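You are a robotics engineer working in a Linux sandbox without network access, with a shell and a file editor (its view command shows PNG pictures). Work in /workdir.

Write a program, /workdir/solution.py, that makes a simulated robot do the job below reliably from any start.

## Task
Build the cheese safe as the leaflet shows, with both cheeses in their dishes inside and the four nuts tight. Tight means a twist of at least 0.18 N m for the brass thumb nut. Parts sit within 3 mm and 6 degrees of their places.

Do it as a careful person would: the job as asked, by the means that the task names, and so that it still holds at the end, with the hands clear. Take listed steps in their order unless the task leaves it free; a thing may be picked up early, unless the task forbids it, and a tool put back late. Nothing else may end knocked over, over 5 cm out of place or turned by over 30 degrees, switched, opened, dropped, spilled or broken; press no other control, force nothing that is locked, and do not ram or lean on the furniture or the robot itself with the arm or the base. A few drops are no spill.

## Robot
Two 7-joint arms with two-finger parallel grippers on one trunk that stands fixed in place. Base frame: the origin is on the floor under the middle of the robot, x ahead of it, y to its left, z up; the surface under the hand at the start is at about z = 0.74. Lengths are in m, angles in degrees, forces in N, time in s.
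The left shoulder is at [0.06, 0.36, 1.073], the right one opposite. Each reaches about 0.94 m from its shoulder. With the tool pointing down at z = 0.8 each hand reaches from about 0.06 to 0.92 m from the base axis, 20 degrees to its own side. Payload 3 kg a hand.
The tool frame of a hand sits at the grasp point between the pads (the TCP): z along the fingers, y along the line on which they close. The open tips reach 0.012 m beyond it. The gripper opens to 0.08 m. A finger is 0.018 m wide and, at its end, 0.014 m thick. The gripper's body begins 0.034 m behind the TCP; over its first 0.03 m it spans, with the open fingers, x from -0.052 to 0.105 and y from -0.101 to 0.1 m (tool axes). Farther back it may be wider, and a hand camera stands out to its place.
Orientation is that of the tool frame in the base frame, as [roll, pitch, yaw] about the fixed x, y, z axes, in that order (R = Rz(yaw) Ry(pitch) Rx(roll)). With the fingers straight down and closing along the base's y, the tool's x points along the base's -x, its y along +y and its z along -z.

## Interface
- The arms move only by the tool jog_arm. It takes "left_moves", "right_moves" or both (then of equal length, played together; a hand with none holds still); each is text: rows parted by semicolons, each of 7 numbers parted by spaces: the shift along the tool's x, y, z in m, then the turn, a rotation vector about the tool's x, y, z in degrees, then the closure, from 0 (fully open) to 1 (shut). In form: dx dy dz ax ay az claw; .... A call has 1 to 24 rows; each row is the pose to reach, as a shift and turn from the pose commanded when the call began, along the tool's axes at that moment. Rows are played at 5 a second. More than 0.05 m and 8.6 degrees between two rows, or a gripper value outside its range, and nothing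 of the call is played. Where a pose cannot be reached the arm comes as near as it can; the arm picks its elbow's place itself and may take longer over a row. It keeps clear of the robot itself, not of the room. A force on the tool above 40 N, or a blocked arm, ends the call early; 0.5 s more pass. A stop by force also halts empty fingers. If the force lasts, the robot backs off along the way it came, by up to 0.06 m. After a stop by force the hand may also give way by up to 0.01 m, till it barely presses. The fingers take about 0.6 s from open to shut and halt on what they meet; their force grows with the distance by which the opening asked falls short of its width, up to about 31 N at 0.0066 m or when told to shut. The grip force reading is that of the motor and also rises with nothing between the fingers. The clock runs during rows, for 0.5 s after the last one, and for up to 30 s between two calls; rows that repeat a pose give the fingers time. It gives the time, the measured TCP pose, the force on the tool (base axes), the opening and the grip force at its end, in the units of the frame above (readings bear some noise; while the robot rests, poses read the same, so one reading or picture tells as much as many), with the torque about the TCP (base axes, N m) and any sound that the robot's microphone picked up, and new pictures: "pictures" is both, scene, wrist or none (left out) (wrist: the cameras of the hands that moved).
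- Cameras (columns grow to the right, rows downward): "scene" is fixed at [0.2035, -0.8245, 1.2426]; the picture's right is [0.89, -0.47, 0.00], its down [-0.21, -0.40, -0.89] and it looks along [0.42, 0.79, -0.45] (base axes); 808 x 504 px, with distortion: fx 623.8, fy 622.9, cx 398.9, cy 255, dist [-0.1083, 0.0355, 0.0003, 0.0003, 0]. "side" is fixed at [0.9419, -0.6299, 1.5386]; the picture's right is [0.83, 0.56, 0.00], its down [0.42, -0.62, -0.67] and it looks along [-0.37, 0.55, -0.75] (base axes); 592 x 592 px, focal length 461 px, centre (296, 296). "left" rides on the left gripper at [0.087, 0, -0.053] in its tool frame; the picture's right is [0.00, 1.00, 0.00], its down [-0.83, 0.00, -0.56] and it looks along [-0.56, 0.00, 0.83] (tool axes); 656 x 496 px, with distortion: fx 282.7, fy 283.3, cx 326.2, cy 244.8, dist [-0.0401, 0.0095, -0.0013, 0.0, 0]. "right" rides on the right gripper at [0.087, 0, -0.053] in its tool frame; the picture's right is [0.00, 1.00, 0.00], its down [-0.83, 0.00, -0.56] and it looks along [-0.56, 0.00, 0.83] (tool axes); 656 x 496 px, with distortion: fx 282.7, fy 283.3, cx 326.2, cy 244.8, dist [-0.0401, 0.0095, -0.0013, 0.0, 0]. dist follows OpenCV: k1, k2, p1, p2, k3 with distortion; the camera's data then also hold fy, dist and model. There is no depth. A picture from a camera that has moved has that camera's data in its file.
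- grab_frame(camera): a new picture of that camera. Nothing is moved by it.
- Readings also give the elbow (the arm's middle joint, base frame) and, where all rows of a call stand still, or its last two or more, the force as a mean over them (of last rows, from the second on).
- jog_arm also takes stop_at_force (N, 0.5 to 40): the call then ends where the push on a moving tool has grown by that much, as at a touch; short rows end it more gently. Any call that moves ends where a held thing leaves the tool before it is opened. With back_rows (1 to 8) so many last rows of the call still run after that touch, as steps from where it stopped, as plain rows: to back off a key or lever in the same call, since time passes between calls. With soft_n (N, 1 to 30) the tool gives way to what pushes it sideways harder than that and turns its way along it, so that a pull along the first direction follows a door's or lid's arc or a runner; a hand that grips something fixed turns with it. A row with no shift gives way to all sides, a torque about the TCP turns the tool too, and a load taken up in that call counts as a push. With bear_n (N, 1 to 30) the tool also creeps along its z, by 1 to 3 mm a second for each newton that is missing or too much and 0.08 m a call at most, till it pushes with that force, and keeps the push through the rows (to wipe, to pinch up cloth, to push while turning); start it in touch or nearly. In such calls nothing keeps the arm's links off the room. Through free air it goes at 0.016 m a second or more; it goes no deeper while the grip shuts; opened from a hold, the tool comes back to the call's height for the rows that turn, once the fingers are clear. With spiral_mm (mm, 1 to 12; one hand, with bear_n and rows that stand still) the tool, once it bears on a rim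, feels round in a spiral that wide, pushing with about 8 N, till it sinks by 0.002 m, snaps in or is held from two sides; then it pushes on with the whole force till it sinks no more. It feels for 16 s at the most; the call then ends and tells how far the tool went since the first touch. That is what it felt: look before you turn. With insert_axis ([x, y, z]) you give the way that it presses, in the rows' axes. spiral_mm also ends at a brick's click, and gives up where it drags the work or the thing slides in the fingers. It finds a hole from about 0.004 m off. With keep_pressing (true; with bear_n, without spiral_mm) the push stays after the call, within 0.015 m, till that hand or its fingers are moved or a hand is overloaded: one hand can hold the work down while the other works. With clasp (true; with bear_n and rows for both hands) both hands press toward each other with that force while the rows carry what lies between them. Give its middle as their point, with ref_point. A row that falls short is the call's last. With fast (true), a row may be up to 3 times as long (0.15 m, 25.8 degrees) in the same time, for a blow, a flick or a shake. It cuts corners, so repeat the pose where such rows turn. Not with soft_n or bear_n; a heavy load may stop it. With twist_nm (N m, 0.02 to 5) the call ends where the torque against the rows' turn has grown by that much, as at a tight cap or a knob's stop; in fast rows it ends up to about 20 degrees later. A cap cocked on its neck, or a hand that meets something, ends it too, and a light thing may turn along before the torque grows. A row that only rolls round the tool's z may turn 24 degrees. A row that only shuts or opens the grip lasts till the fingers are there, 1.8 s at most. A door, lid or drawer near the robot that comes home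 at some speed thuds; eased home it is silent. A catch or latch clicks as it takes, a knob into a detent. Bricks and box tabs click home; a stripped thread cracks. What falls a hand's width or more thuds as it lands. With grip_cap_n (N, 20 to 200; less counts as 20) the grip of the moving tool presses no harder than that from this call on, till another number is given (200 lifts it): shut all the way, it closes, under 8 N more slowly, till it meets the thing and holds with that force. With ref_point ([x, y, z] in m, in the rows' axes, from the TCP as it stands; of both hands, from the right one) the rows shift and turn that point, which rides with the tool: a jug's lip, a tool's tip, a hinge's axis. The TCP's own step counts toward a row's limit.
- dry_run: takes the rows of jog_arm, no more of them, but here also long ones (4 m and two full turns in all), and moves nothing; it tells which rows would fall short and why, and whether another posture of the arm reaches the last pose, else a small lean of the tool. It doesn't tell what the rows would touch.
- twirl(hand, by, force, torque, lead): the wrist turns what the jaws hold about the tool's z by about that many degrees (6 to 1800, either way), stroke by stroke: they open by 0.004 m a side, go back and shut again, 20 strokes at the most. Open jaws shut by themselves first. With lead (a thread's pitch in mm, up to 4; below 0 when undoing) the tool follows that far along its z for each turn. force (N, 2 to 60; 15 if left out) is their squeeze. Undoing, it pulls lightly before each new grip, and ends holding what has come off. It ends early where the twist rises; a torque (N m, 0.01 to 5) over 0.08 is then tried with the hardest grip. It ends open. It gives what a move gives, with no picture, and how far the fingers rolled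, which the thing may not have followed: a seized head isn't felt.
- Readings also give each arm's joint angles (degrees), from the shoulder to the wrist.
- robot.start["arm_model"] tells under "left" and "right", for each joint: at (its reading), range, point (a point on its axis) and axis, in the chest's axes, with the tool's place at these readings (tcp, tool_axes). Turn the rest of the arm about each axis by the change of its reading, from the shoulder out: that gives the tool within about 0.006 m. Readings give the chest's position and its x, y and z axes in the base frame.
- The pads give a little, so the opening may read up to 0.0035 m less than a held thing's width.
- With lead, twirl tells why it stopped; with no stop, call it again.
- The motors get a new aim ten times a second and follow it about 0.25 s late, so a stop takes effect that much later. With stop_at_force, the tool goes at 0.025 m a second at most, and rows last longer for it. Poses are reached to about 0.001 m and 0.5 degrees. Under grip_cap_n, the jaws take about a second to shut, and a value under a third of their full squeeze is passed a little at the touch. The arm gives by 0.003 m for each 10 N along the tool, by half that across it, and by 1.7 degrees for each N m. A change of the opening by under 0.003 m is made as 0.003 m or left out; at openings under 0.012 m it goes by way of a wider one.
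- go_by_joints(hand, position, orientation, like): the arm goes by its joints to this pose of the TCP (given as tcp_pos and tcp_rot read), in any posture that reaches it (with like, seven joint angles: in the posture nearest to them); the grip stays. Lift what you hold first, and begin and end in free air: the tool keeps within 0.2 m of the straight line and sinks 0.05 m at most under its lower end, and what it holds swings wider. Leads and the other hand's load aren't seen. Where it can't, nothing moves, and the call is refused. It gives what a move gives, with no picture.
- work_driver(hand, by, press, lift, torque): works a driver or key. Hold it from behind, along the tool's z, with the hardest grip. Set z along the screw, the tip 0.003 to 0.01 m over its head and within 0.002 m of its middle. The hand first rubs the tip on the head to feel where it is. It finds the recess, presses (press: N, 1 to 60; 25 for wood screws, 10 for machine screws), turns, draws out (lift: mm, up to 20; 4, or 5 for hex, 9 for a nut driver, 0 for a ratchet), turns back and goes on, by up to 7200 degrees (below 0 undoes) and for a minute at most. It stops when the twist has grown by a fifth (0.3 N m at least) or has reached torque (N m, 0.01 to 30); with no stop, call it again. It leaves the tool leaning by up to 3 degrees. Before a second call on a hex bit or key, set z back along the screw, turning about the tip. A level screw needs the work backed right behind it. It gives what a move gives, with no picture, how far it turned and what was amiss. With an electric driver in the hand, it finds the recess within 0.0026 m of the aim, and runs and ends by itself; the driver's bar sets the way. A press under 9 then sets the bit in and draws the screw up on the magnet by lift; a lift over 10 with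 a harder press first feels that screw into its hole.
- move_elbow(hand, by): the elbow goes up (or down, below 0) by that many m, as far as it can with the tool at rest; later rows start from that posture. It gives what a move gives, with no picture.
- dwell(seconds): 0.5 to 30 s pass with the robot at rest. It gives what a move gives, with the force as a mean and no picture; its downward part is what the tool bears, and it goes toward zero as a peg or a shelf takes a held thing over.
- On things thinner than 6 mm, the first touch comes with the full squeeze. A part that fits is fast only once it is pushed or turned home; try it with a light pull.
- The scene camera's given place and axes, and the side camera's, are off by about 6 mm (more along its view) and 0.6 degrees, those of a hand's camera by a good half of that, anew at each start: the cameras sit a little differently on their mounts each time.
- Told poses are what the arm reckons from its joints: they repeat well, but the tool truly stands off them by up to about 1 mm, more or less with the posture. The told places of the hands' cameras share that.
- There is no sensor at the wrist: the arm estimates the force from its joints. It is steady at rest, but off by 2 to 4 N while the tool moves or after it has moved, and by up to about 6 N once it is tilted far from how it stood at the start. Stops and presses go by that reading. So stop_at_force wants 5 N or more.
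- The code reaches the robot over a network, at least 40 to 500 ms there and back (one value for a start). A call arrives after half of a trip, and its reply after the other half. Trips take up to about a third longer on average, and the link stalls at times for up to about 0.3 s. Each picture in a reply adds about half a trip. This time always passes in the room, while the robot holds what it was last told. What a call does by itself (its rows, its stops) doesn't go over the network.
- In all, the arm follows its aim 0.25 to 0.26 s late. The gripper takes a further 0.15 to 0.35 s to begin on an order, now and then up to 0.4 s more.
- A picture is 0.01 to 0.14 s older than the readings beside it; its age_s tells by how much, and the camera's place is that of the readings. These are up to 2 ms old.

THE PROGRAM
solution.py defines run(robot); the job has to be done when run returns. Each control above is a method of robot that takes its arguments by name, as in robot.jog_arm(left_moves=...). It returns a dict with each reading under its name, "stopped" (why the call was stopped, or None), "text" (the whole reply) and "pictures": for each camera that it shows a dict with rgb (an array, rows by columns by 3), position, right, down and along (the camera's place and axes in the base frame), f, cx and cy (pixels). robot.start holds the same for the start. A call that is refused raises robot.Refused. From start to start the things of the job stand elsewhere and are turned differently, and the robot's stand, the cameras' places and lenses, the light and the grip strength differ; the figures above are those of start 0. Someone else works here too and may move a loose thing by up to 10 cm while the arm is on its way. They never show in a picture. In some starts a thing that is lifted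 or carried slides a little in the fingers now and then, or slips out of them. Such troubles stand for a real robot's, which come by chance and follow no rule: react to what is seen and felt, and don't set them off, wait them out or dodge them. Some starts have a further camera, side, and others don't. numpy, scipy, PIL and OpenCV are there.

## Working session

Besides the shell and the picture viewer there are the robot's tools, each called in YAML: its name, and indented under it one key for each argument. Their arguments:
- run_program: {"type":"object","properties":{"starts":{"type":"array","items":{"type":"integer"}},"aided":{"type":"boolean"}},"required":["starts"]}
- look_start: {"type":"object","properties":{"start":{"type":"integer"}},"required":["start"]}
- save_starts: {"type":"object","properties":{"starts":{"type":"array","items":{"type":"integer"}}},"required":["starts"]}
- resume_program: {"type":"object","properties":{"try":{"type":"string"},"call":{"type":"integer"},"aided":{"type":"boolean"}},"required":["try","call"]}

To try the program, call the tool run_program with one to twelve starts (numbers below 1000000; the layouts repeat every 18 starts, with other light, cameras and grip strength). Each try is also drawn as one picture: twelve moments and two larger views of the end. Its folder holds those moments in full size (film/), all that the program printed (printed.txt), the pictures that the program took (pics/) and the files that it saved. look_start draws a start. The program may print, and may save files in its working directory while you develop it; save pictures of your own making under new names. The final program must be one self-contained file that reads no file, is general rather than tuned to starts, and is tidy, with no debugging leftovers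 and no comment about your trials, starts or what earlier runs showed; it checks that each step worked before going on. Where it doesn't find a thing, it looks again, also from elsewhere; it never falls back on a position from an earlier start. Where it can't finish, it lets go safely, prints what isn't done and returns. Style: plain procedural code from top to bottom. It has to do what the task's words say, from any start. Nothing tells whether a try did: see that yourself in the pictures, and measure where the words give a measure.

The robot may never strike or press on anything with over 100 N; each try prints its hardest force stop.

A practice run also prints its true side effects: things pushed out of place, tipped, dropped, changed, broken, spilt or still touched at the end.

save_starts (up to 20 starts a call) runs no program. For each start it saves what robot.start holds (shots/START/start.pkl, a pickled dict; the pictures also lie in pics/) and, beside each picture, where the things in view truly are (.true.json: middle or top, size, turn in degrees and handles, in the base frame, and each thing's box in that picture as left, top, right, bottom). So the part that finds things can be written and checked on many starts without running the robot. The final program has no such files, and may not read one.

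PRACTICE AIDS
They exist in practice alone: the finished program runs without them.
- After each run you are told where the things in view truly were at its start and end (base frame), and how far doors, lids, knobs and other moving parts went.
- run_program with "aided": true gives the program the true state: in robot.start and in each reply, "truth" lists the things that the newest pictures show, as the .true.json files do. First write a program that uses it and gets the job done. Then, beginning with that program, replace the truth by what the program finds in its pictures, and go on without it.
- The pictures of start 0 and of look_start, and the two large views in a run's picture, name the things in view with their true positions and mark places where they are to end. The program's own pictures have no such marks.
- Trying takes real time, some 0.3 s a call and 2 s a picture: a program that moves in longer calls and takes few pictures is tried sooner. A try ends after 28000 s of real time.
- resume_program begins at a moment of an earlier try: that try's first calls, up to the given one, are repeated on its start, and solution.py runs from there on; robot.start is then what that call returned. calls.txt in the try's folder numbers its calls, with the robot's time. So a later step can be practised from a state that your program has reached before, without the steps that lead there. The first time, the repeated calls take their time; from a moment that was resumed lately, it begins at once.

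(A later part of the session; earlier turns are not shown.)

```bash
cd /workdir && cat src/e_search.py src/f_survey.py
```

```text
# ---------------------------------------------------------------- finding things on the table

TOPS = {"base": 0.0, "leaflet": 0.0, "stand": HOLDER_FLOOR + POST_LENGTH, "rack": HOLDER_FLOOR + PANEL_HEIGHT,
        "roof": ROOF_THICK, "cheese": CHEESE_HEIGHT, "nut": NUT_HEIGHT}
LEAST_LIKENESS = {"base": 0.5, "leaflet": 0.35, "stand": 0.4, "rack": 0.4, "roof": 0.6, "cheese": 0.35, "nut": 0.45}
WORKSPACE = ((0.2, -0.75), (1.1, 0.75))
CELL = 0.002


def grid_over(area):
    xs, ys = (np.arange(low, high, CELL) for low, high in zip(*area))
    return np.stack(np.meshgrid(xs, ys, [TABLE], indexing="ij"), -1)[:, :, 0]


def plan_view(view, grid, height, solids=()):
    """The view as it falls on a level plane, and how much it is worth at each place there."""
    points, eye = grid + height * UP, eye_of(view)[:3, 3]
    colours, inside = colours_at(view, points)
    behind = hidden(eye, points[::3, ::3], view["solids"] + list(solids), 0.002)
    behind = ndimage.binary_dilation(behind).repeat(3, 0).repeat(3, 1)[:grid.shape[0], :grid.shape[1]]
    rays = points - eye
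    steep = np.maximum(0, -unit(rays)[..., 2] - 0.3)
    return colours, (inside & ~behind) * steep / np.maximum(np.linalg.norm(rays, axis=-1), 0.3)


def blend(views, grid, height, measure, solids=()):
    """The mean over the views of some measure of their plan views."""
    total, worth = 0.0, 0.05
    for view in views:
        colours, weight = plan_view(view, grid, height, solids)
        total, worth = total + measure(colours) * weight, worth + weight
    return (total / worth).astype(np.float32)


def stencil(size, angle=0.0):
    """Coordinates of the cells around a place, along axes turned by the angle."""
    x, y = np.meshgrid(*[np.arange(-round(size / CELL), round(size / CELL) + 1) * CELL] * 2, indexing="ij")
    cos, sin = np.cos(np.radians(angle)), np.sin(np.radians(angle))
    return cos * x + sin * y, cos * y - sin * x


def correlate(picture, weights):
    return cv2.filter2D(picture.astype(np.float32), -1, weights.astype(np.float32), borderType=cv2.BORDER_CONSTANT)


def stand_out(picture, inside, around):
    return correlate(picture, inside / inside.sum() - around / around.sum())


def edge_directions(colours):
    """Cosine and sine of twice the direction across the edges, counted from the first axis, and the edges' power."""
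    logs = np.log(colours + 10)
    dx, dy = (cv2.Sobel(logs, cv2.CV_32F, *order) / 8 for order in ((0, 1), (1, 0)))
    power = (dx * dx + dy * dy).sum(2) + 0.03 ** 2
    return (dx * dx - dy * dy).sum(2) / power, 2 * (dx * dy).sum(2) / power, power


def roundness(colours, radius):
    """How much of a circle of this radius shows around each place."""
    cosine, sine, _ = edge_directions(colours)
    x, y = stencil(radius + 2 * CELL)
    band = np.exp(-0.5 * ((np.hypot(x, y) - radius) / (0.6 * CELL)) ** 2)
    doubled = 2 * np.arctan2(y, x)
    return (correlate(cosine, band * np.cos(doubled)) + correlate(sine, band * np.sin(doubled))) / band.sum()


def nut_likeness(colours):
    radius = np.hypot(*stencil(NUT_RADIUS))
    hole = -stand_out(np.log(colours.sum(2) + 30), radius < 0.003, (radius > 0.006) & (radius < 0.011))
    return roundness(colours, NUT_RADIUS) * (0.6 + np.clip(hole, 0, 0.6)) * (1 - greenness(colours))


def cheese_likeness(colours):
    radius = np.hypot(*stencil(CHEESE_RADIUS))
    inside = (radius < 0.018) / (radius < 0.018).sum()
    yellow = (paleness(colours) < 0.3) & (colours[..., 1] > 0.72 * colours[..., 0])
    return roundness(colours, CHEESE_RADIUS - 0.001) * correlate(yellow, inside)


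def pattern(kind, angle):
    """The cells that the thing covers when seen from above, and those around it."""
    u, v = stencil(0.27 if kind == "leaflet" else 0.17, angle)
    along, across = np.abs(u), np.abs(v)
    square = np.maximum(along, across)
    if kind == "base":
        dish = np.hypot(along - DISH_RADIUS, across)
        return dish < DISH_RADIUS - 0.002, (dish > DISH_RADIUS + 0.004) & (square < 0.08)
    if kind == "stand":
        post = np.maximum(np.abs(np.abs(along - POST_PITCH) - POST_PITCH / 2), across)
        return post < POST_HALF, (post > POST_HALF + 0.004) & (post < POST_PITCH / 2)
    if kind == "rack":
        across = np.minimum(across, np.abs(across - PANEL_PITCH))
        return ((along < PANEL_HALF) & (across < 0.003),
                (along < PANEL_HALF + 0.02) & (across < 0.022) & ((across > 0.009) | (along > PANEL_HALF + 0.003)))
    if kind == "leaflet":
        return ((along < LEAFLET_HALF) & (v > 0) & (v < 0.03),
                (along < LEAFLET_HALF + 0.05) & (v > -0.015) & (v < np.where(along > LEAFLET_HALF + 0.005, 0.03, -0.003)))
    return square < ROOF_HALF, (square > ROOF_HALF + 0.004) & (square < ROOF_HALF + 0.016)


def likeness(kind, views, grid, solids):
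    """Maps of how well the thing matches at each place, one for each turn of it that is tried."""
    if kind in ("nut", "cheese"):
        return [(0, blend(views, grid, TOPS[kind], nut_likeness if kind == "nut" else cheese_likeness, solids))]
    if kind == "leaflet":
        paper, wood = (blend(views, grid, 0.0, measure, solids) for measure in (paleness, woodness))
        patterns = ((angle, *pattern(kind, angle)) for angle in range(0, 360, 4))
        return ((angle, correlate(paper, inside / inside.sum()) * correlate(wood, around / around.sum()))
                for angle, inside, around in patterns)
    if kind == "base":
        picture = blend(views, grid, DISH_RIM, lambda colours: paleness(colours) * (1 - greenness(colours)))
    elif kind == "stand":
        picture = np.min([blend(views, grid, TOPS[kind] - drop, greenness) for drop in (0.002, 0.04, 0.08)], 0)
    else:
        picture = blend(views, grid, TOPS[kind] - 0.002, greenness)
    angles = range(0, 90 if kind == "roof" else 180, 6 if kind == "base" else 2)
    return ((angle, stand_out(picture, *pattern(kind, angle))) for angle in angles)


def search(kind, views, count, area=WORKSPACE, solids=()):
    """The places most like the thing, outside the given boxes, the best first."""
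    grid = grid_over(area)
    scores, angles = np.zeros(grid.shape[:2]), np.zeros(grid.shape[:2])
    for angle, score in likeness(kind, views, grid, solids):
        angles[score > scores] = angle
        scores = np.maximum(scores, score)
    scores[floor_distance(solids, grid) < 0.005] = 0
    places = []
    while len(places) < count and scores.max() > LEAST_LIKENESS[kind]:
        best = np.unravel_index(np.argmax(scores), scores.shape)
        places.append(pose_of(grid[best] + TOPS[kind] * UP, angles[best]))
        scores[floor_distance(body(kind, places[-1]), grid) < 0.02] = 0
    return places


def scan_near(views, shape, pose, span, step, solids):
    """The best match within the span of the pose, and within two steps of its turn."""
    turns = [pose @ turned(z=turn) for turn in np.unique(step * np.arange(-2, 3))]
    shifts = np.array([(x, y, 0) for x, y in itertools.product(np.linspace(-span, span, 17), repeat=2)])
    return scan(views, shape, turns, shifts, solids)


def scan_wide(views, shape, pose, solids):
    """A rough match within a hand's length of the pose."""
    turns = [pose @ turned(z=turn) for turn in range(-20, 21, 4)]
    shifts = np.array([(x, y, 0) for x, y in itertools.product(np.linspace(-0.12, 0.12, 49), repeat=2)])
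    return scan(views, lambda eye: shape(eye)[::2], turns, shifts, solids, 3)


def standing(kind, views, pose, solids=(), span=0.008):
    """Fits a part that stands at its height within the span of the pose given."""
    step = {"nut": 0, "cheese": 0, "post": 3}.get(kind, 1)
    pose = scan_near(views, OUTLINES[kind], pose, span, step, solids)
    return fit(views, OUTLINES[kind], pose, (0.002, 0.002, 0.001 * (kind == "roof"), 0, 0, step), (3, 2, 1.5), solids)


def handle_along_x(views, roof):
    """The roof's pose, turned so that x runs along its handle."""
    bar = np.array([[(x, 0, HANDLE_HEIGHT) for x in np.linspace(-0.025, 0.025, 11)]])
    turns = [roof, roof @ turned(z=90)]
    return min(turns, key=lambda turn: sum((greenness(colours) * inside).sum() for colours, inside in
                                           (colours_at(view, apply(turn, bar)) for view in views)))


def grooves_along_xy(view, post):
    """The post's pose, turned so that its grooves face x and y, and how clearly they show."""
    def patch(x, y):
        spots = np.array([[(x + dx, y + dy, 0) for dx in (-0.001, 0, 0.001) for dy in (-0.001, 0, 0.001)]])
        return np.log(colours_at(view, apply(post, spots))[0][0] + 10)

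    paint = np.median(np.vstack([patch(x, y) for x in (-0.009, 0.009) for y in (-0.009, 0.009)]), 0)
    odd = [np.abs(patch(x, y) - paint).mean() for x, y in ((0.009, 0), (0, 0.009), (-0.009, 0), (0, -0.009))]
    along_x, along_y = odd[0] - odd[2], odd[1] - odd[3]
    yaw = np.degrees(np.arctan2(np.sign(along_y), np.sign(along_x))) - 45
    return post @ turned(z=yaw), min(abs(along_x), abs(along_y))


def board_beside(views, panels):
    """The back board stands in the rack's last slot, at one end of the row of gauze panels."""
    ends = [panel @ pose_of((0, y, 0)) for panel, y in ((panels[0], -PANEL_PITCH), (panels[-1], PANEL_PITCH))]
    solids = [solid for panel in panels for solid in body("panel", panel)]
    return max(ends, key=lambda end: standing("board", views, end, solids, 0.002)[1])


def find_table(views, solids=()):
    """Maps how far each place lies inside the table's edge, and notes how far the table goes to each side."""
    grid = grid_over(WORKSPACE)
    top = (blend(views, grid, 0.0, woodness) > 0.4) | (floor_distance(solids, grid) < 0.03)
    top = ndimage.binary_fill_holes(ndimage.binary_opening(ndimage.binary_closing(top, iterations=4), iterations=8))
    now["margin"] = ndimage.distance_transform_edt(top) * CELL
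    across = grid[0, top.mean(0) > 0.2, 1]
    now["ends"] = {hand: np.max(across * SIDE[hand], initial=NEAREST_END) for hand in HANDS}


def look_up(values, points):
    """The values of a map of the workspace under the points."""
    cells = ((np.asarray(points)[..., :2] - WORKSPACE[0]) / CELL).round().astype(int)
    cells = np.clip(cells, 0, np.array(values.shape) - 1)
    return values[cells[..., 0], cells[..., 1]]


def margin_at(points):
    return look_up(now["margin"], points)


# ---------------------------------------------------------------- the first look around

# Places from which both hands look at the table: x, y on their own side, height over the table, yaw, tilt.
LOOKOUTS = ((0.74, 0.3, 0.38, 0, -15), (0.42, 0.36, 0.41, 0, -20), (0.6, 0.22, 0.36, -50, -10),
            (0.72, 0.36, 0.33, -110, -10), (0.45, 0.3, 0.34, 40, -10))


def parts(kind=None, done=None):
    return [part for part in now["parts"] if kind in (None, part["kind"]) and done in (None, part["done"])]


def bodies(group):
    return [solid for part in group for solid in body(part["kind"], part["pose"])]


def obstacles(but=None):
    """The boxes of everything on the table but the part given."""
    return now["fixtures"] + body("base", now["base"]) + bodies(part for part in parts() if part is not but)


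def look_around(index):
    x, y, height, yaw, tilt = LOOKOUTS[index]
    for hand in HANDS:
        if tool(hand)[1, 3] * SIDE[hand] < 0.1:
            rest(hand)
    goals = {hand: tool_pose((x, y * SIDE[hand], TABLE + height), yaw * SIDE[hand], tilt) for hand in HANDS}
    move_both({hand: within_reach(hand, off_the_walls(goal)) for hand, goal in goals.items()}, settle=1)
    return [look(hand) for hand in HANDS]


def balance_colours(views):
    grid = grid_over(((0.4, -0.45), (0.85, 0.45)))[::4, ::4]
    for hand in HANDS:
        own = [view for view in views if view["name"] == hand]
        colours = np.vstack([colours[weight > 0] for colours, weight in (plan_view(view, grid, 0.0) for view in own)])
        now["balance"][hand] = (WOOD / np.median((colours + 1) / (colours[:, :1] + 1), 0)).astype(np.float32)
        for view in own:
            view["rgb"] *= now["balance"][hand]


def find_base(views):
    fits = [standing("base", views, pose, span=0.01) for pose in search("base", views, 3)]
    return max(fits, key=lambda result: result[1])[0] if fits else None


def look_at_base(hand):
    """Views of the base with the hand turned and shifted in several ways."""
    views, centre = [], now["base"][:3, 3]
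    rest(OTHER[hand])
    for turn, aside, height in ((40, 0, 0.215), (-40, 0.08, 0.27), (-40, -0.08, 0.3), (-120, 0, 0.215)):
        goal = tool_pose(centre + height * UP, bearing(hand, centre) + turn * SIDE[hand]) @ pose_of((0, aside, 0))
        goal, level = within_reach(hand, goal, 0.03), 0 if views else TRAVEL_HEIGHT
        move(hand, raised(tool(hand), level), raised(goal, level), goal, settle=1)
        views.append(look(hand))
    return views


def calibrate(hand, views):
    """Finds from these views of the base where the hand's camera really sits. Returns whether that worked."""
    mount = now["mount"][hand]
    pose, share = fit(views, base_outline, now["base"], (0.01, 0.01, 0, 0, 0, 3), (12, 8, 5, 4, 3, 2, 1.5), calibrate=True)
    if share > 0.72:
        now["base"] = pose
    else:
        now["mount"][hand] = mount
    return share > 0.72


def find_parts(views):
    """Lists the kit's parts and what else stands in the way. Returns whether all of the kit was found."""
    now["parts"], now["fixtures"] = [], []
    beside = now["base"][1, 3]
    for leaflet in search("leaflet", views, 1, ((0.2, beside - 0.45), (1.15, beside + 0.45)), obstacles()):
        now["fixtures"] += body("leaflet", leaflet)
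    for thing, count in (("roof", 1), ("stand", 1), ("rack", 1), ("cheese", 2), ("nut", 4)):
        solids = obstacles()
        poses = search(thing, views, count, solids=solids)
        if len(poses) < count:
            print("Not found yet:", thing)
            return False
        kind = {"stand": "post", "rack": "panel"}.get(thing, thing)
        if thing == "stand":
            now["fixtures"] += body("stand", poses[0])
            poses = [poses[0] @ pose_of((step * POST_PITCH, 0, 0)) for step in (-1.5, -0.5, 0.5, 1.5)]
        if thing == "rack":
            poses = [poses[0] @ pose_of((0, step * PANEL_PITCH, 0)) for step in (-1, 0, 1)]
        poses = [standing(kind, views, pose, solids)[0] for pose in poses]
        if thing == "roof":
            poses = [handle_along_x(views, poses[0])]
        now["parts"] += [{"kind": kind, "pose": pose, "done": False} for pose in poses]
        if thing == "rack":
            board = board_beside(views, poses)
            now["parts"].append({"kind": "board", "pose": board, "done": False})
            now["fixtures"] += body("rack", shifted(poses[1], (board - poses[1])[:3, 3] / 4))
    find_table(views, obstacles())
    for hand, end in now["ends"].items():
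        now["fixtures"].append((pose_of((0.6, (end + 0.22) * SIDE[hand], TABLE)), np.array([0.8, 0.2, 1.0])))
    return True


def survey(start):
    """Finds the base, calibrates both hand cameras on it and finds the parts. Looks from more places if need be."""
    views = [view_of(hand, start["pictures"][hand]) for hand in HANDS]
    move_both({hand: within_reach(hand, off_the_walls(raised(tool(hand), TABLE + 0.33))) for hand in HANDS})
    views += look_around(0) + look_around(1)
    balance_colours(views)
    find_table(views)
    now["base"], waiting = find_base(views), list(HANDS)
    for index in range(2, len(LOOKOUTS) + 1):
        while waiting and now["base"] is not None:
            views += look_at_base(waiting[0])
            if not calibrate(waiting[0], views[-4:]):
                break
            waiting.pop(0)
        if not waiting and find_parts(views):
            return True
        if index < len(LOOKOUTS):
            views += look_around(index)
            now["base"] = find_base(views[-3:]) if waiting else now["base"]
    return False
```

```bash
cd /workdir && cat src/g_plan.py src/i_lost.py src/z_run.py
```

```text
# ---------------------------------------------------------------- choosing how to hold a part

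# For each kind: how far under its top the TCP goes, the turn after which the part looks the same, and how far it
# has to go straight up to come free.
GRIP_DEPTH = {"cheese": 0.014, "post": 0.005, "panel": 0.008, "board": 0.008, "roof": -0.017, "nut": 0.001}
SYMMETRY = {"cheese": 15, "post": 360, "panel": 180, "board": 180, "roof": 180, "nut": 15}
LIFT = {"cheese": 0.05, "post": 0.13, "panel": 0.11, "board": 0.11, "roof": 0.05, "nut": 0.05}
FLAT, ROUND = ("panel", "board"), ("cheese", "nut")
TILTS = (0, 12, -12, 21, -21, 28, -28, 35, -35, 42, -42)
# A part that has fallen over is held at a steeper tilt, round one of these points: x, and depth under its top.
STEEP_TILTS = [sign * tilt for sign in (1, -1) for tilt in (45, 55, 65, 78, 90, 102, 115, 125, 135, 145, 155, 165, 180)]
PIVOTS = {"cheese": [(0, 0.019)], "post": [(0, 0.012), (0, 0.05), (0, 0.088)], "nut": [(0, 0.004), (0, 0.012)],
          "panel": [(0.06, 0.014), (-0.06, 0.014)], "board": [(0.06, 0.014), (-0.06, 0.014)], "roof": []}
# The slots of the rack have this much play.
LEANS = (0, 3, -3, 6, -6, 9, -9)
AWKWARD, HOPELESS = 3, 20


@functools.cache
def grips(kind):
    """The ways to hold a part, each with the tool's pose in the part's frame and the width between the pads."""
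    if kind in ROUND:
        widths = {yaw: 2 * HALVES[kind][0] for yaw in range(0, 360, 15)}
    elif kind == "post":
        widths = {yaw: 2 * POST_HALF for yaw in range(0, 360, 90)}
    elif kind == "roof":
        widths = {0: HANDLE_THICK, 180: HANDLE_THICK, 90: 2 * HANDLE_HALF, 270: 2 * HANDLE_HALF}
    else:
        widths = {0: PANEL_THICK, 180: PANEL_THICK}
    holds = [(tool_pose((offset, 0, 0.002 * (tilt != 0) - GRIP_DEPTH[kind]), 0, tilt), tilt, 30 * abs(offset))
             for tilt, offset in itertools.product(TILTS, (0, -0.03, -0.055) if kind in FLAT else (0,))]
    for tilt, (x, depth) in itertools.product(STEEP_TILTS, PIVOTS[kind]):
        back = 0.004 * abs(np.sin(np.radians(2 * tilt))) + (0.003 if kind == "nut" else 0.005)
        pose = tool_pose((x, 0, -depth), 0, tilt) @ pose_of((0, 0, -back))
        palm = hand_balls(0.0)[6:]
        if (box_distance(body(kind, np.eye(4))[0], apply(pose, palm[:, :3])) > palm[:, 3] + 0.003).all():
            holds.append((pose, tilt, 1.0))
    return [{"pose": turned(z=yaw) @ pose, "yaw": yaw, "tilt": tilt, "key": (yaw % SYMMETRY[kind], index),
             "width": widths[yaw], "opening": min(OPEN, widths[yaw] + (0.016 if kind == "post" else 0.025)),
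             "cost": cost + 1.0 * (widths[yaw] > 0.06)}
            for yaw in widths for index, (pose, tilt, cost) in enumerate(holds)]


def pose_costs(hand, poses, openings, solids, lift):
    """How awkward each pose is; infinite where the arm can't be there and lift from there, or would touch something."""
    other_arm = box(pose_of(rest_pose(OTHER[hand])[:3, 3]), (-0.4, -0.125, -0.15), (0.08, 0.125, 0.4))
    poses = np.reshape(poses, (-1, 4, 4))
    clear = clearances(hand, poses, openings, solids + [other_arm])
    _, forearm, spare = forearm_at(hand, poses)
    spare = np.minimum(spare, spare_reach(hand, shifted(poses, lift * UP)))
    tilt, axis = tilt_of(poses), poses[:, :3, 2]
    turn = np.abs(wrist_turn(hand, poses)) + 0.3 * np.maximum(0, tilt - 20)
    across = np.maximum(0, -poses[:, 1, 3] * SIDE[hand])
    bend = dot(np.cross(forearm, axis), unit(np.cross(UP, forearm)))[:, 0]
    costs = ((np.clip(1 - clear / 0.025, 0, 1) ** 2).sum(1) + (turn / 120) ** 4 + np.clip(1 - spare / 0.03, 0, 1) ** 2
             + 4 * across + 20 * np.maximum(0, dot(forearm, axis)[:, 0] - 0.92) + 0.5 * (tilt > 10) + tilt / 20)
    possible = (clear.min(1) > 0.002) & (spare > 0.005) & (turn < 150) & (across < 0.25) & (bend > -0.2)
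    return np.where(possible, costs, np.inf)


def grips_at(hand, kind, ways, poses, solids):
    """Which of these grips the hand can use on a part at any of the poses: cost, the pose's index, grip."""
    tools = np.reshape(poses, (-1, 1, 4, 4)) @ np.reshape([grip["pose"] for grip in ways], (-1, 4, 4))
    places, picks = np.nonzero((tilt_of(tools) < 62) & (np.abs(tools[..., 2, 1]) < 0.75))
    costs = pose_costs(hand, tools[places, picks], [ways[pick]["opening"] for pick in picks], solids, LIFT[kind])
    return [(cost + ways[pick]["cost"], place, ways[pick])
            for cost, place, pick in zip(costs, places, picks) if np.isfinite(cost)]


def cheapest(options):
    """The best of these for each distinct way to hold the part."""
    return {option[2]["key"]: option for option in sorted(options, key=lambda option: -option[0])}


def upright_grips(kind):
    return [grip for grip in grips(kind) if grip["tilt"] in TILTS]


def plan_for(part, targets, ways, hands=HANDS):
    """The best hand and one of these grips to carry the part to one of the targets, or None."""
    kind, solids, plans = part["kind"], obstacles(part), []
    leaning = [part["pose"] @ turned(x=lean) for lean in (LEANS if kind in FLAT else (0,))]
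    for hand in hands:
        picks = cheapest((cost + (LEANS[index] / 3) ** 2, index, grip)
                         for cost, index, grip in grips_at(hand, kind, ways, leaning, solids))
        puts = cheapest(grips_at(hand, kind, [grip for grip in ways if grip["key"] in picks], targets, solids))
        for key, (put_cost, target, alike) in puts.items():
            pick_cost, lean, grip = picks[key]
            plans.append({"cost": pick_cost + put_cost, "hand": hand, "grip": grip, "held": inverse(grip["pose"]),
                          "pick": turned(x=LEANS[lean]) @ grip["pose"],
                          "target": targets[target] @ turned(z=alike["yaw"] - grip["yaw"])})
    return min(plans, key=lambda plan: plan["cost"], default=None)


def seats(kind):
    """Where the parts of a kind belong, in the base's frame."""
    quarters = [turned(z=90 * quarter) for quarter in range(4)]
    if kind == "cheese":
        return [pose_of((sign * DISH_RADIUS, 0, DISH_FLOOR + CHEESE_HEIGHT)) for sign in (1, -1)]
    if kind == "post":
        return [turn @ pose_of((-ROD_OFFSET, -ROD_OFFSET, PLATE_TOP + POST_LENGTH)) for turn in quarters]
    if kind == "roof":
        return [pose_of((0, 0, ROOF_TOP))]
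    if kind == "nut":
        return [pose_of(corner + (ROOF_TOP + NUT_HEIGHT + NUT_THREAD) * UP) for corner in CORNERS]
    return [turn @ pose_of((0, ROD_OFFSET, SILL_TOP + PANEL_HEIGHT)) for turn in quarters[::2 if kind == "board" else 1]]


def free_seats(kind):
    taken = [part["pose"] for part in parts(done=True) if HALVES[part["kind"]] == HALVES[kind]]
    return [now["base"] @ seat for seat in seats(kind) if all(gap(now["base"] @ seat, pose) > 0.02 for pose in taken)]


# ---------------------------------------------------------------- choosing places on the table

def footprint(half):
    """Points that cover a square."""
    steps = np.linspace(-half, half, 2 * int(half / 0.02) + 3)
    return np.array([(x, y, 0) for x, y in itertools.product(steps, steps)])


def swept(shift):
    """The boxes that the base fills as it slides by this much."""
    shares = np.linspace(0, 1, int(np.linalg.norm(shift) / 0.02) + 2)
    return [body("safe", shifted(now["base"], share * shift))[0] for share in shares]


def in_the_way(shift):
    """The parts on the table that the base would brush as it slides by this much."""
    path, brushed = swept(shift), []
    for part in parts("cheese", False) + parts("roof", False) + parts("nut", False):
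        points = apply(part["pose"], footprint(HALVES[part["kind"]][0]))
        if floor_distance(path, points).min() < min(0.008, floor_distance(path[:1], points).min() - 0.001):
            brushed.append(part)
    return brushed


def ways_to_take(part):
    """The costs of taking the part once the racks are empty, with the middles and radii of the arm's balls."""
    kind, costs, middles = part["kind"], [], []
    for hand in HANDS:
        options = grips_at(hand, kind, upright_grips(kind), [part["pose"]], now["fixtures"])
        tools = np.reshape([part["pose"] @ grip["pose"] for _, _, grip in options], (-1, 4, 4))
        balls, radii = arm_balls(hand, tools, [grip["opening"] for _, _, grip in options])
        costs, middles = costs + [cost for cost, _, _ in options], middles + [balls]
    return np.array(costs), np.vstack(middles), radii


def trouble_beside(base, ways):
    """The least cost among these ways that the finished safe leaves open."""
    costs, middles, radii = ways
    clear = (box_distance(body("safe", base)[0], middles) - radii).min(1)
    return costs[clear > 0.008].min(initial=HOPELESS)


def best_shift():
    """How to slide the base so that both hands reach its rods and the parts around it, at the least trouble."""
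    plate = apply(now["base"], footprint(PLATE_HALF))
    least = min(0.015, floor_distance(now["fixtures"], plate).min() - 0.001)
    late = [(part, ways_to_take(part)) for part in parts("roof", False) + parts("nut", False)]
    best_cost, best = np.inf, np.zeros(3)
    for shift in 0.02 * np.array(list(itertools.product(range(-15, 6), range(-15, 16), [0]))):
        base = shifted(now["base"], shift)
        rods = apply(base, CORNERS)
        spans = np.array([np.linalg.norm((rods - now["shoulder"][hand])[:, :2], axis=1) for hand in HANDS])
        room = min([0.14] + [box_distance(solid, rods + 0.2 * UP).min() for solid in now["fixtures"]])
        cost = (8 * np.linalg.norm(shift) + 1.5 * shift.any() + 100 * max(0.0, spans.max() - 0.765)
                + 100 * max(0.0, 0.36 - spans.min()) + 200 * (0.14 - room))
        path = plate + np.linspace(0, 1, 16)[:, None, None] * shift
        if cost > best_cost or shift.any() and (floor_distance(now["fixtures"], path).min() < least
                                                or margin_at(path[-1]).min() < 0.03):
            continue
        brushed = in_the_way(shift)
        cost += sum(10 if part["kind"] == "roof" else 2 for part in brushed)
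        cost += sum(0.5 if any(part is other for other in brushed) else 0.5 * trouble_beside(base, ways)
                    for part, ways in late)
        if cost < best_cost:
            best_cost, best = cost, shift
    return best


def free_spots(part, keep_clear=()):
    """Some places on the table, near the part, from which it will be easy to take."""
    size = size_of(part["kind"])
    grid = grid_over(WORKSPACE)[::10, ::10].reshape(-1, 3)
    solids = obstacles(part) + body("safe", now["base"]) + list(keep_clear)
    tall = [(frame, half) for frame, half in solids if frame[2, 3] + np.abs(frame[2, :3]) @ half > TABLE + 0.05]
    spans = np.min([np.linalg.norm((grid - now["shoulder"][hand])[:, :2], axis=1) for hand in HANDS], 0)
    costs = (np.linalg.norm((grid - part["pose"][:3, 3])[:, :2], axis=1) + 5 * np.maximum(0, np.abs(spans - 0.54) - 0.16)
             + 5 * np.maximum(0, 0.13 - floor_distance(tall, grid)) + 5 * np.maximum(0, 0.1 - margin_at(grid)))
    costs[(floor_distance(solids, grid) < size + 0.035) | (margin_at(grid) < size + 0.02)] = np.inf
    spots = []
    while len(spots) < 5 and np.isfinite(costs.min()):
        spots.append(grid[np.argmin(costs)])
        costs[np.linalg.norm(grid - spots[-1], axis=1) < 0.06] = np.inf
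    return spots


def laid(kind, spot, turn):
    """The pose of a part that is turned so and touches the table, with its middle over the spot."""
    x, y, z = np.abs(turn[2, :3] * (*HALVES[kind], HEIGHTS[kind] / 2))
    return pose_of(spot + (z + (np.hypot(x, y) if kind in ROUND else x + y)) * UP) @ turn @ inverse(middle_of(kind))


def resting_poses(part, slant, keep_clear=()):
    """Poses in which to leave the part on a free spot, its axis at the slant. A round part may tip the last bit."""
    kind = part["kind"]
    places = [(spot, turned(z=yaw_of(part["pose"]) + yaw) @ turned(y=slant))
              for spot in free_spots(part, keep_clear) for yaw in range(0, 360, 30)]
    if slant == 90:
        righting = [grip for grip in grips(kind) if 45 <= abs(grip["tilt"]) <= 55]
        poses = [laid(kind, spot, turn) for spot, turn in places]
        good = {index for hand in HANDS for cost, index, _ in grips_at(hand, kind, righting, poses, obstacles(part))
                if cost < HOPELESS / 2}
        places = [places[index] for index in sorted(good)]
    shorts = (0, 18) if kind in ROUND and lean_of(part["pose"]) > slant + 45 else (0,)
    rolls = range(0, 360, 90) if kind == "post" and slant == 90 else (0,)
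    return [laid(kind, spot, turn @ turned(y=short) @ turned(z=roll))
            for (spot, turn), short, roll in itertools.product(places, shorts, rolls)]


# ---------------------------------------------------------------- finding a part that lies anyhow

def wire(kind):
    """Points on a part's edges, from its middle: place, direction, and the normals of the two faces that meet there."""
    (x, y), half, edges = HALVES[kind], HEIGHTS[kind] / 2 * UP, []
    if kind in ("nut", "cheese"):
        corners = ring(np.zeros(3), x, ANY, 12)[:, :3]
    else:
        corners = np.array([(x, y, 0), (-x, y, 0), (-x, -y, 0), (x, -y, 0)])
    outs = np.cross(unit(np.roll(corners, -1, 0) - corners), UP)
    for start, end, out, before in zip(corners, np.roll(corners, -1, 0), outs, np.roll(outs, 1, 0)):
        edges += [(start + half, end + half, out, UP), (start - half, end - half, out, -UP),
                  (start - half, start + half, out, before)]
    spacing = max(2 * x, HEIGHTS[kind]) / 6 if len(corners) == 4 else 0.02
    return np.vstack([edge(*line, round(np.linalg.norm(line[1] - line[0]) / spacing)) for line in edges])


def kinship(kind, colours):
    """1 where the colour may be that of the part."""
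    if kind in ("post", "panel", "roof"):
        return greenness(colours)
    blue = colours[..., 2] / (colours[..., 1] + 1)
    glint = (kind == "nut") & (colours[..., 1] > 235)
    return np.maximum(glint, np.clip(({"nut": 0.58, "cheese": 0.65, "board": 0.74}[kind] - blue) / 0.08, 0, 1))


def clues(view, kind, solids, blur):
    """Maps of the view: its edges, by their direction, the part's colour and the depth of what is known to be there."""
    eye, (rows, columns) = eye_of(view), view["rgb"].shape[:2]
    lens = np.vstack([np.c_[np.diag(view["focal"]), view["centre"]], UP])
    pixels = np.mgrid[0.5:columns:2, 0.5:rows:2].T
    rays = cv2.undistortPoints(pixels.reshape(-1, 1, 2), lens, np.array(view["dist"])).reshape(pixels.shape)
    depth = first_hit(eye[:3, 3], apply(eye, np.dstack([rays, np.ones(rays.shape[:2])])), view["solids"] + solids, 0.002)
    colour = kinship(kind, view["rgb"])
    cosine, sine, power = edge_directions(view["rgb"])
    weight = ndimage.maximum_filter(colour, 5) * (power / ndimage.maximum_filter(power, 3)) ** 3
    maps = [ndimage.gaussian_filter(weight * values, blur) * 2 * blur for values in (cosine, sine)]
    maps += [ndimage.gaussian_filter(colour, blur / 2), depth.repeat(2, 0).repeat(2, 1)]
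    return dict(view, rgb=np.dstack(maps).astype(np.float32))


def relief(solids):
    """The heights of the boxes over the workspace."""
    grid = grid_over(WORKSPACE)
    return TABLE + 100 * np.maximum(0, 1 - first_hit(np.array([0.6, 0, TABLE + 100]), grid, solids, -0.002))


def heights_over(ground, kind, poses):
    """How high the points of the part's wire are over the ground, with its middle at each of the poses."""
    points = apply_each(poses, wire(kind)[:, :3])
    return points[..., 2] - look_up(ground, points)


def evidence(maps, ground, kind, poses):
    """How well the part, with its middle at each of the poses, agrees with the maps and rests on the ground."""
    rim, heights = wire(kind).astype(np.float32), heights_over(ground, kind, poses)
    inner = rim[::3, :3] * (0.9 if kind == "panel" else 0.7)
    total = -0.5 * np.clip(-heights / 0.02, 0, 1).mean(1) - np.clip(heights.min(1) - 0.01, 0, 0.05)
    for view in maps:
        local = (inverse(eye_of(view)) @ poses).astype(np.float32)
        turn = local[:, :3, :3].transpose(0, 2, 1)
        places = np.vstack([rim[:, :3], inner]) @ turn + local[:, None, :3, 3]
        pixels, inside = project(view, np.eye(4), places)
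        cosine, sine, colour, depth = sample(view, pixels).transpose(2, 0, 1)
        shown = inside & (places[..., 2] < depth)
        total += 0.15 * ((colour - 1) * shown)[:, len(rim):].mean(1)
        places, cosine, sine, shown = (values[:, :len(rim)] for values in (places, cosine, sine, shown))
        along, one, other = (rim[:, at:at + 3] @ turn for at in (3, 6, 9))
        u, v = (along[..., :2] * places[..., 2:] - places[..., :2] * along[..., 2:]).transpose(2, 0, 1)
        agreement = np.tanh(np.maximum(0, cosine * (u * u - v * v) - sine * 2 * u * v) / (u * u + v * v + 1e-9))
        contour = (one * places).sum(-1) * (other * places).sum(-1) < 0
        total += ((agreement - 0.3) * (contour & shown)).mean(1)
    return total


def guesses(kind, last, ground, spread, count, dice):
    """Poses in which a part may have come to rest: as it was or on any face, level or leaning, on whatever is there."""
    faces = Rotation.create_group("O").as_matrix()[dice.integers(24, size=count)]
    as_it_was = dice.random(count) < 0.4
    faces[as_it_was] = last[:3, :3]
    yaws = dice.normal(size=count) * np.where(as_it_was, 0.3, 9)
    leans = dice.normal(size=(count, 3)) * dice.choice([0, 0, 0.1, 0.4], (count, 1))
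    poses = np.tile(np.eye(4), (count, 1, 1))
    poses[:, :3, :3] = (Rotation.from_rotvec(leans) * Rotation.from_euler("z", yaws)).as_matrix() @ faces
    poses[:, :2, 3] = last[:2, 3] + dice.normal(size=(count, 2)) * dice.choice([0.1, 0.4, 1], (count, 1)) * spread
    rests = np.quantile(heights_over(ground, kind, poses), [0, 0.1], axis=1)[dice.integers(2, size=count), range(count)]
    poses[:, 2, 3] = dice.normal(size=count) * dice.choice([0, 0.015], count) - rests
    return poses


def best_distinct(poses, scores, count):
    """The best poses, no two of them at about the same place."""
    order = np.argsort(-scores)
    first = np.unique(np.round(poses[order, :3, 3] / 0.008), axis=0, return_index=True)[1]
    return poses[order[np.sort(first)[:count]]]


def hunt(kind, views, last, solids, spread=0.12):
    """Likely poses of a part that was lost near its last pose: many guesses, of which the best are bettered by trial."""
    dice, size, ground = np.random.default_rng(0), size_of(kind), relief(solids)
    batches = [guesses(kind, last @ middle_of(kind), ground, spread, 5000, dice) for _ in range(40)]
    for blur, count in ((4, 2000), (2.2, 300), (1.2, 40)):
        maps = [clues(view, kind, solids, blur) for view in views]
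        poses = best_distinct(np.vstack(batches), np.hstack([evidence(maps, ground, kind, b) for b in batches]), count)
        scores = evidence(maps, ground, kind, poses)
        for _ in range(80):
            steps = dice.normal(size=(len(poses), 6)) * (dice.random((len(poses), 6)) < 0.4) * 0.0012 * blur
            trials = poses.copy()
            trials[:, :3, :3] = poses[:, :3, :3] @ Rotation.from_rotvec(1.5 * steps[:, 3:] / size).as_matrix()
            trials[:, :3, 3] += (poses[:, :3, :3] @ steps[:, :3, None])[..., 0]
            tried = evidence(maps, ground, kind, trials)
            poses[tried > scores], scores = trials[tried > scores], np.maximum(tried, scores)
        batches = [poses]
    far = np.linalg.norm(poses[:, :3, 3] - poses[np.argmax(scores), :3, 3], axis=1) > 0.02
    now["score"] = scores.max(), scores[far].max(initial=-1)
    return best_distinct(poses, scores, 6) @ inverse(middle_of(kind))


# ---------------------------------------------------------------- the job

STEPS = {"cheese": "cheeses", "post": "corner posts", "board": "back board", "panel": "gauze panels", "roof": "roof",
         "nut": "thumb nuts"}


def begin(robot):
    start = robot.start
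    now.update(robot=robot, reply=start, opening={hand: OPEN for hand in HANDS}, parts=[], fixtures=[], hindered=set())
    now["ends"] = {hand: NEAREST_END for hand in HANDS}
    now["balance"] = {hand: np.ones(3, np.float32) for hand in HANDS}
    now["shoulder"] = {hand: np.add(start["arm_model"][hand]["point"][0], start["chest position"]) for hand in HANDS}
    now["mount"] = {hand: inverse(tool(hand)) @ camera_pose(start["pictures"][hand]) for hand in HANDS}


def build():
    """Follows the leaflet's steps. Returns what is left undone."""
    for kind in STEPS:
        for part in parts(kind, False):
            if not fit_part(part):
                return [name for kind, name in STEPS.items() if parts(kind, False)]
            if kind == "nut":
                tighten(part)
    loose = [nut for nut in parts("nut") if not any(tighten(nut) for _ in range(3))]
    return ["tightening %d of the thumb nuts" % len(loose)] if loose else []


def run(robot):
    begin(robot)
    if survey(robot.start):
        arrange()
        undone = build()
    else:
        undone = list(STEPS.values())
    for hand in HANDS:
        rest(hand)
    print("Not done: " + ", ".join(undone) if undone else "The cheese safe is built.")
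```

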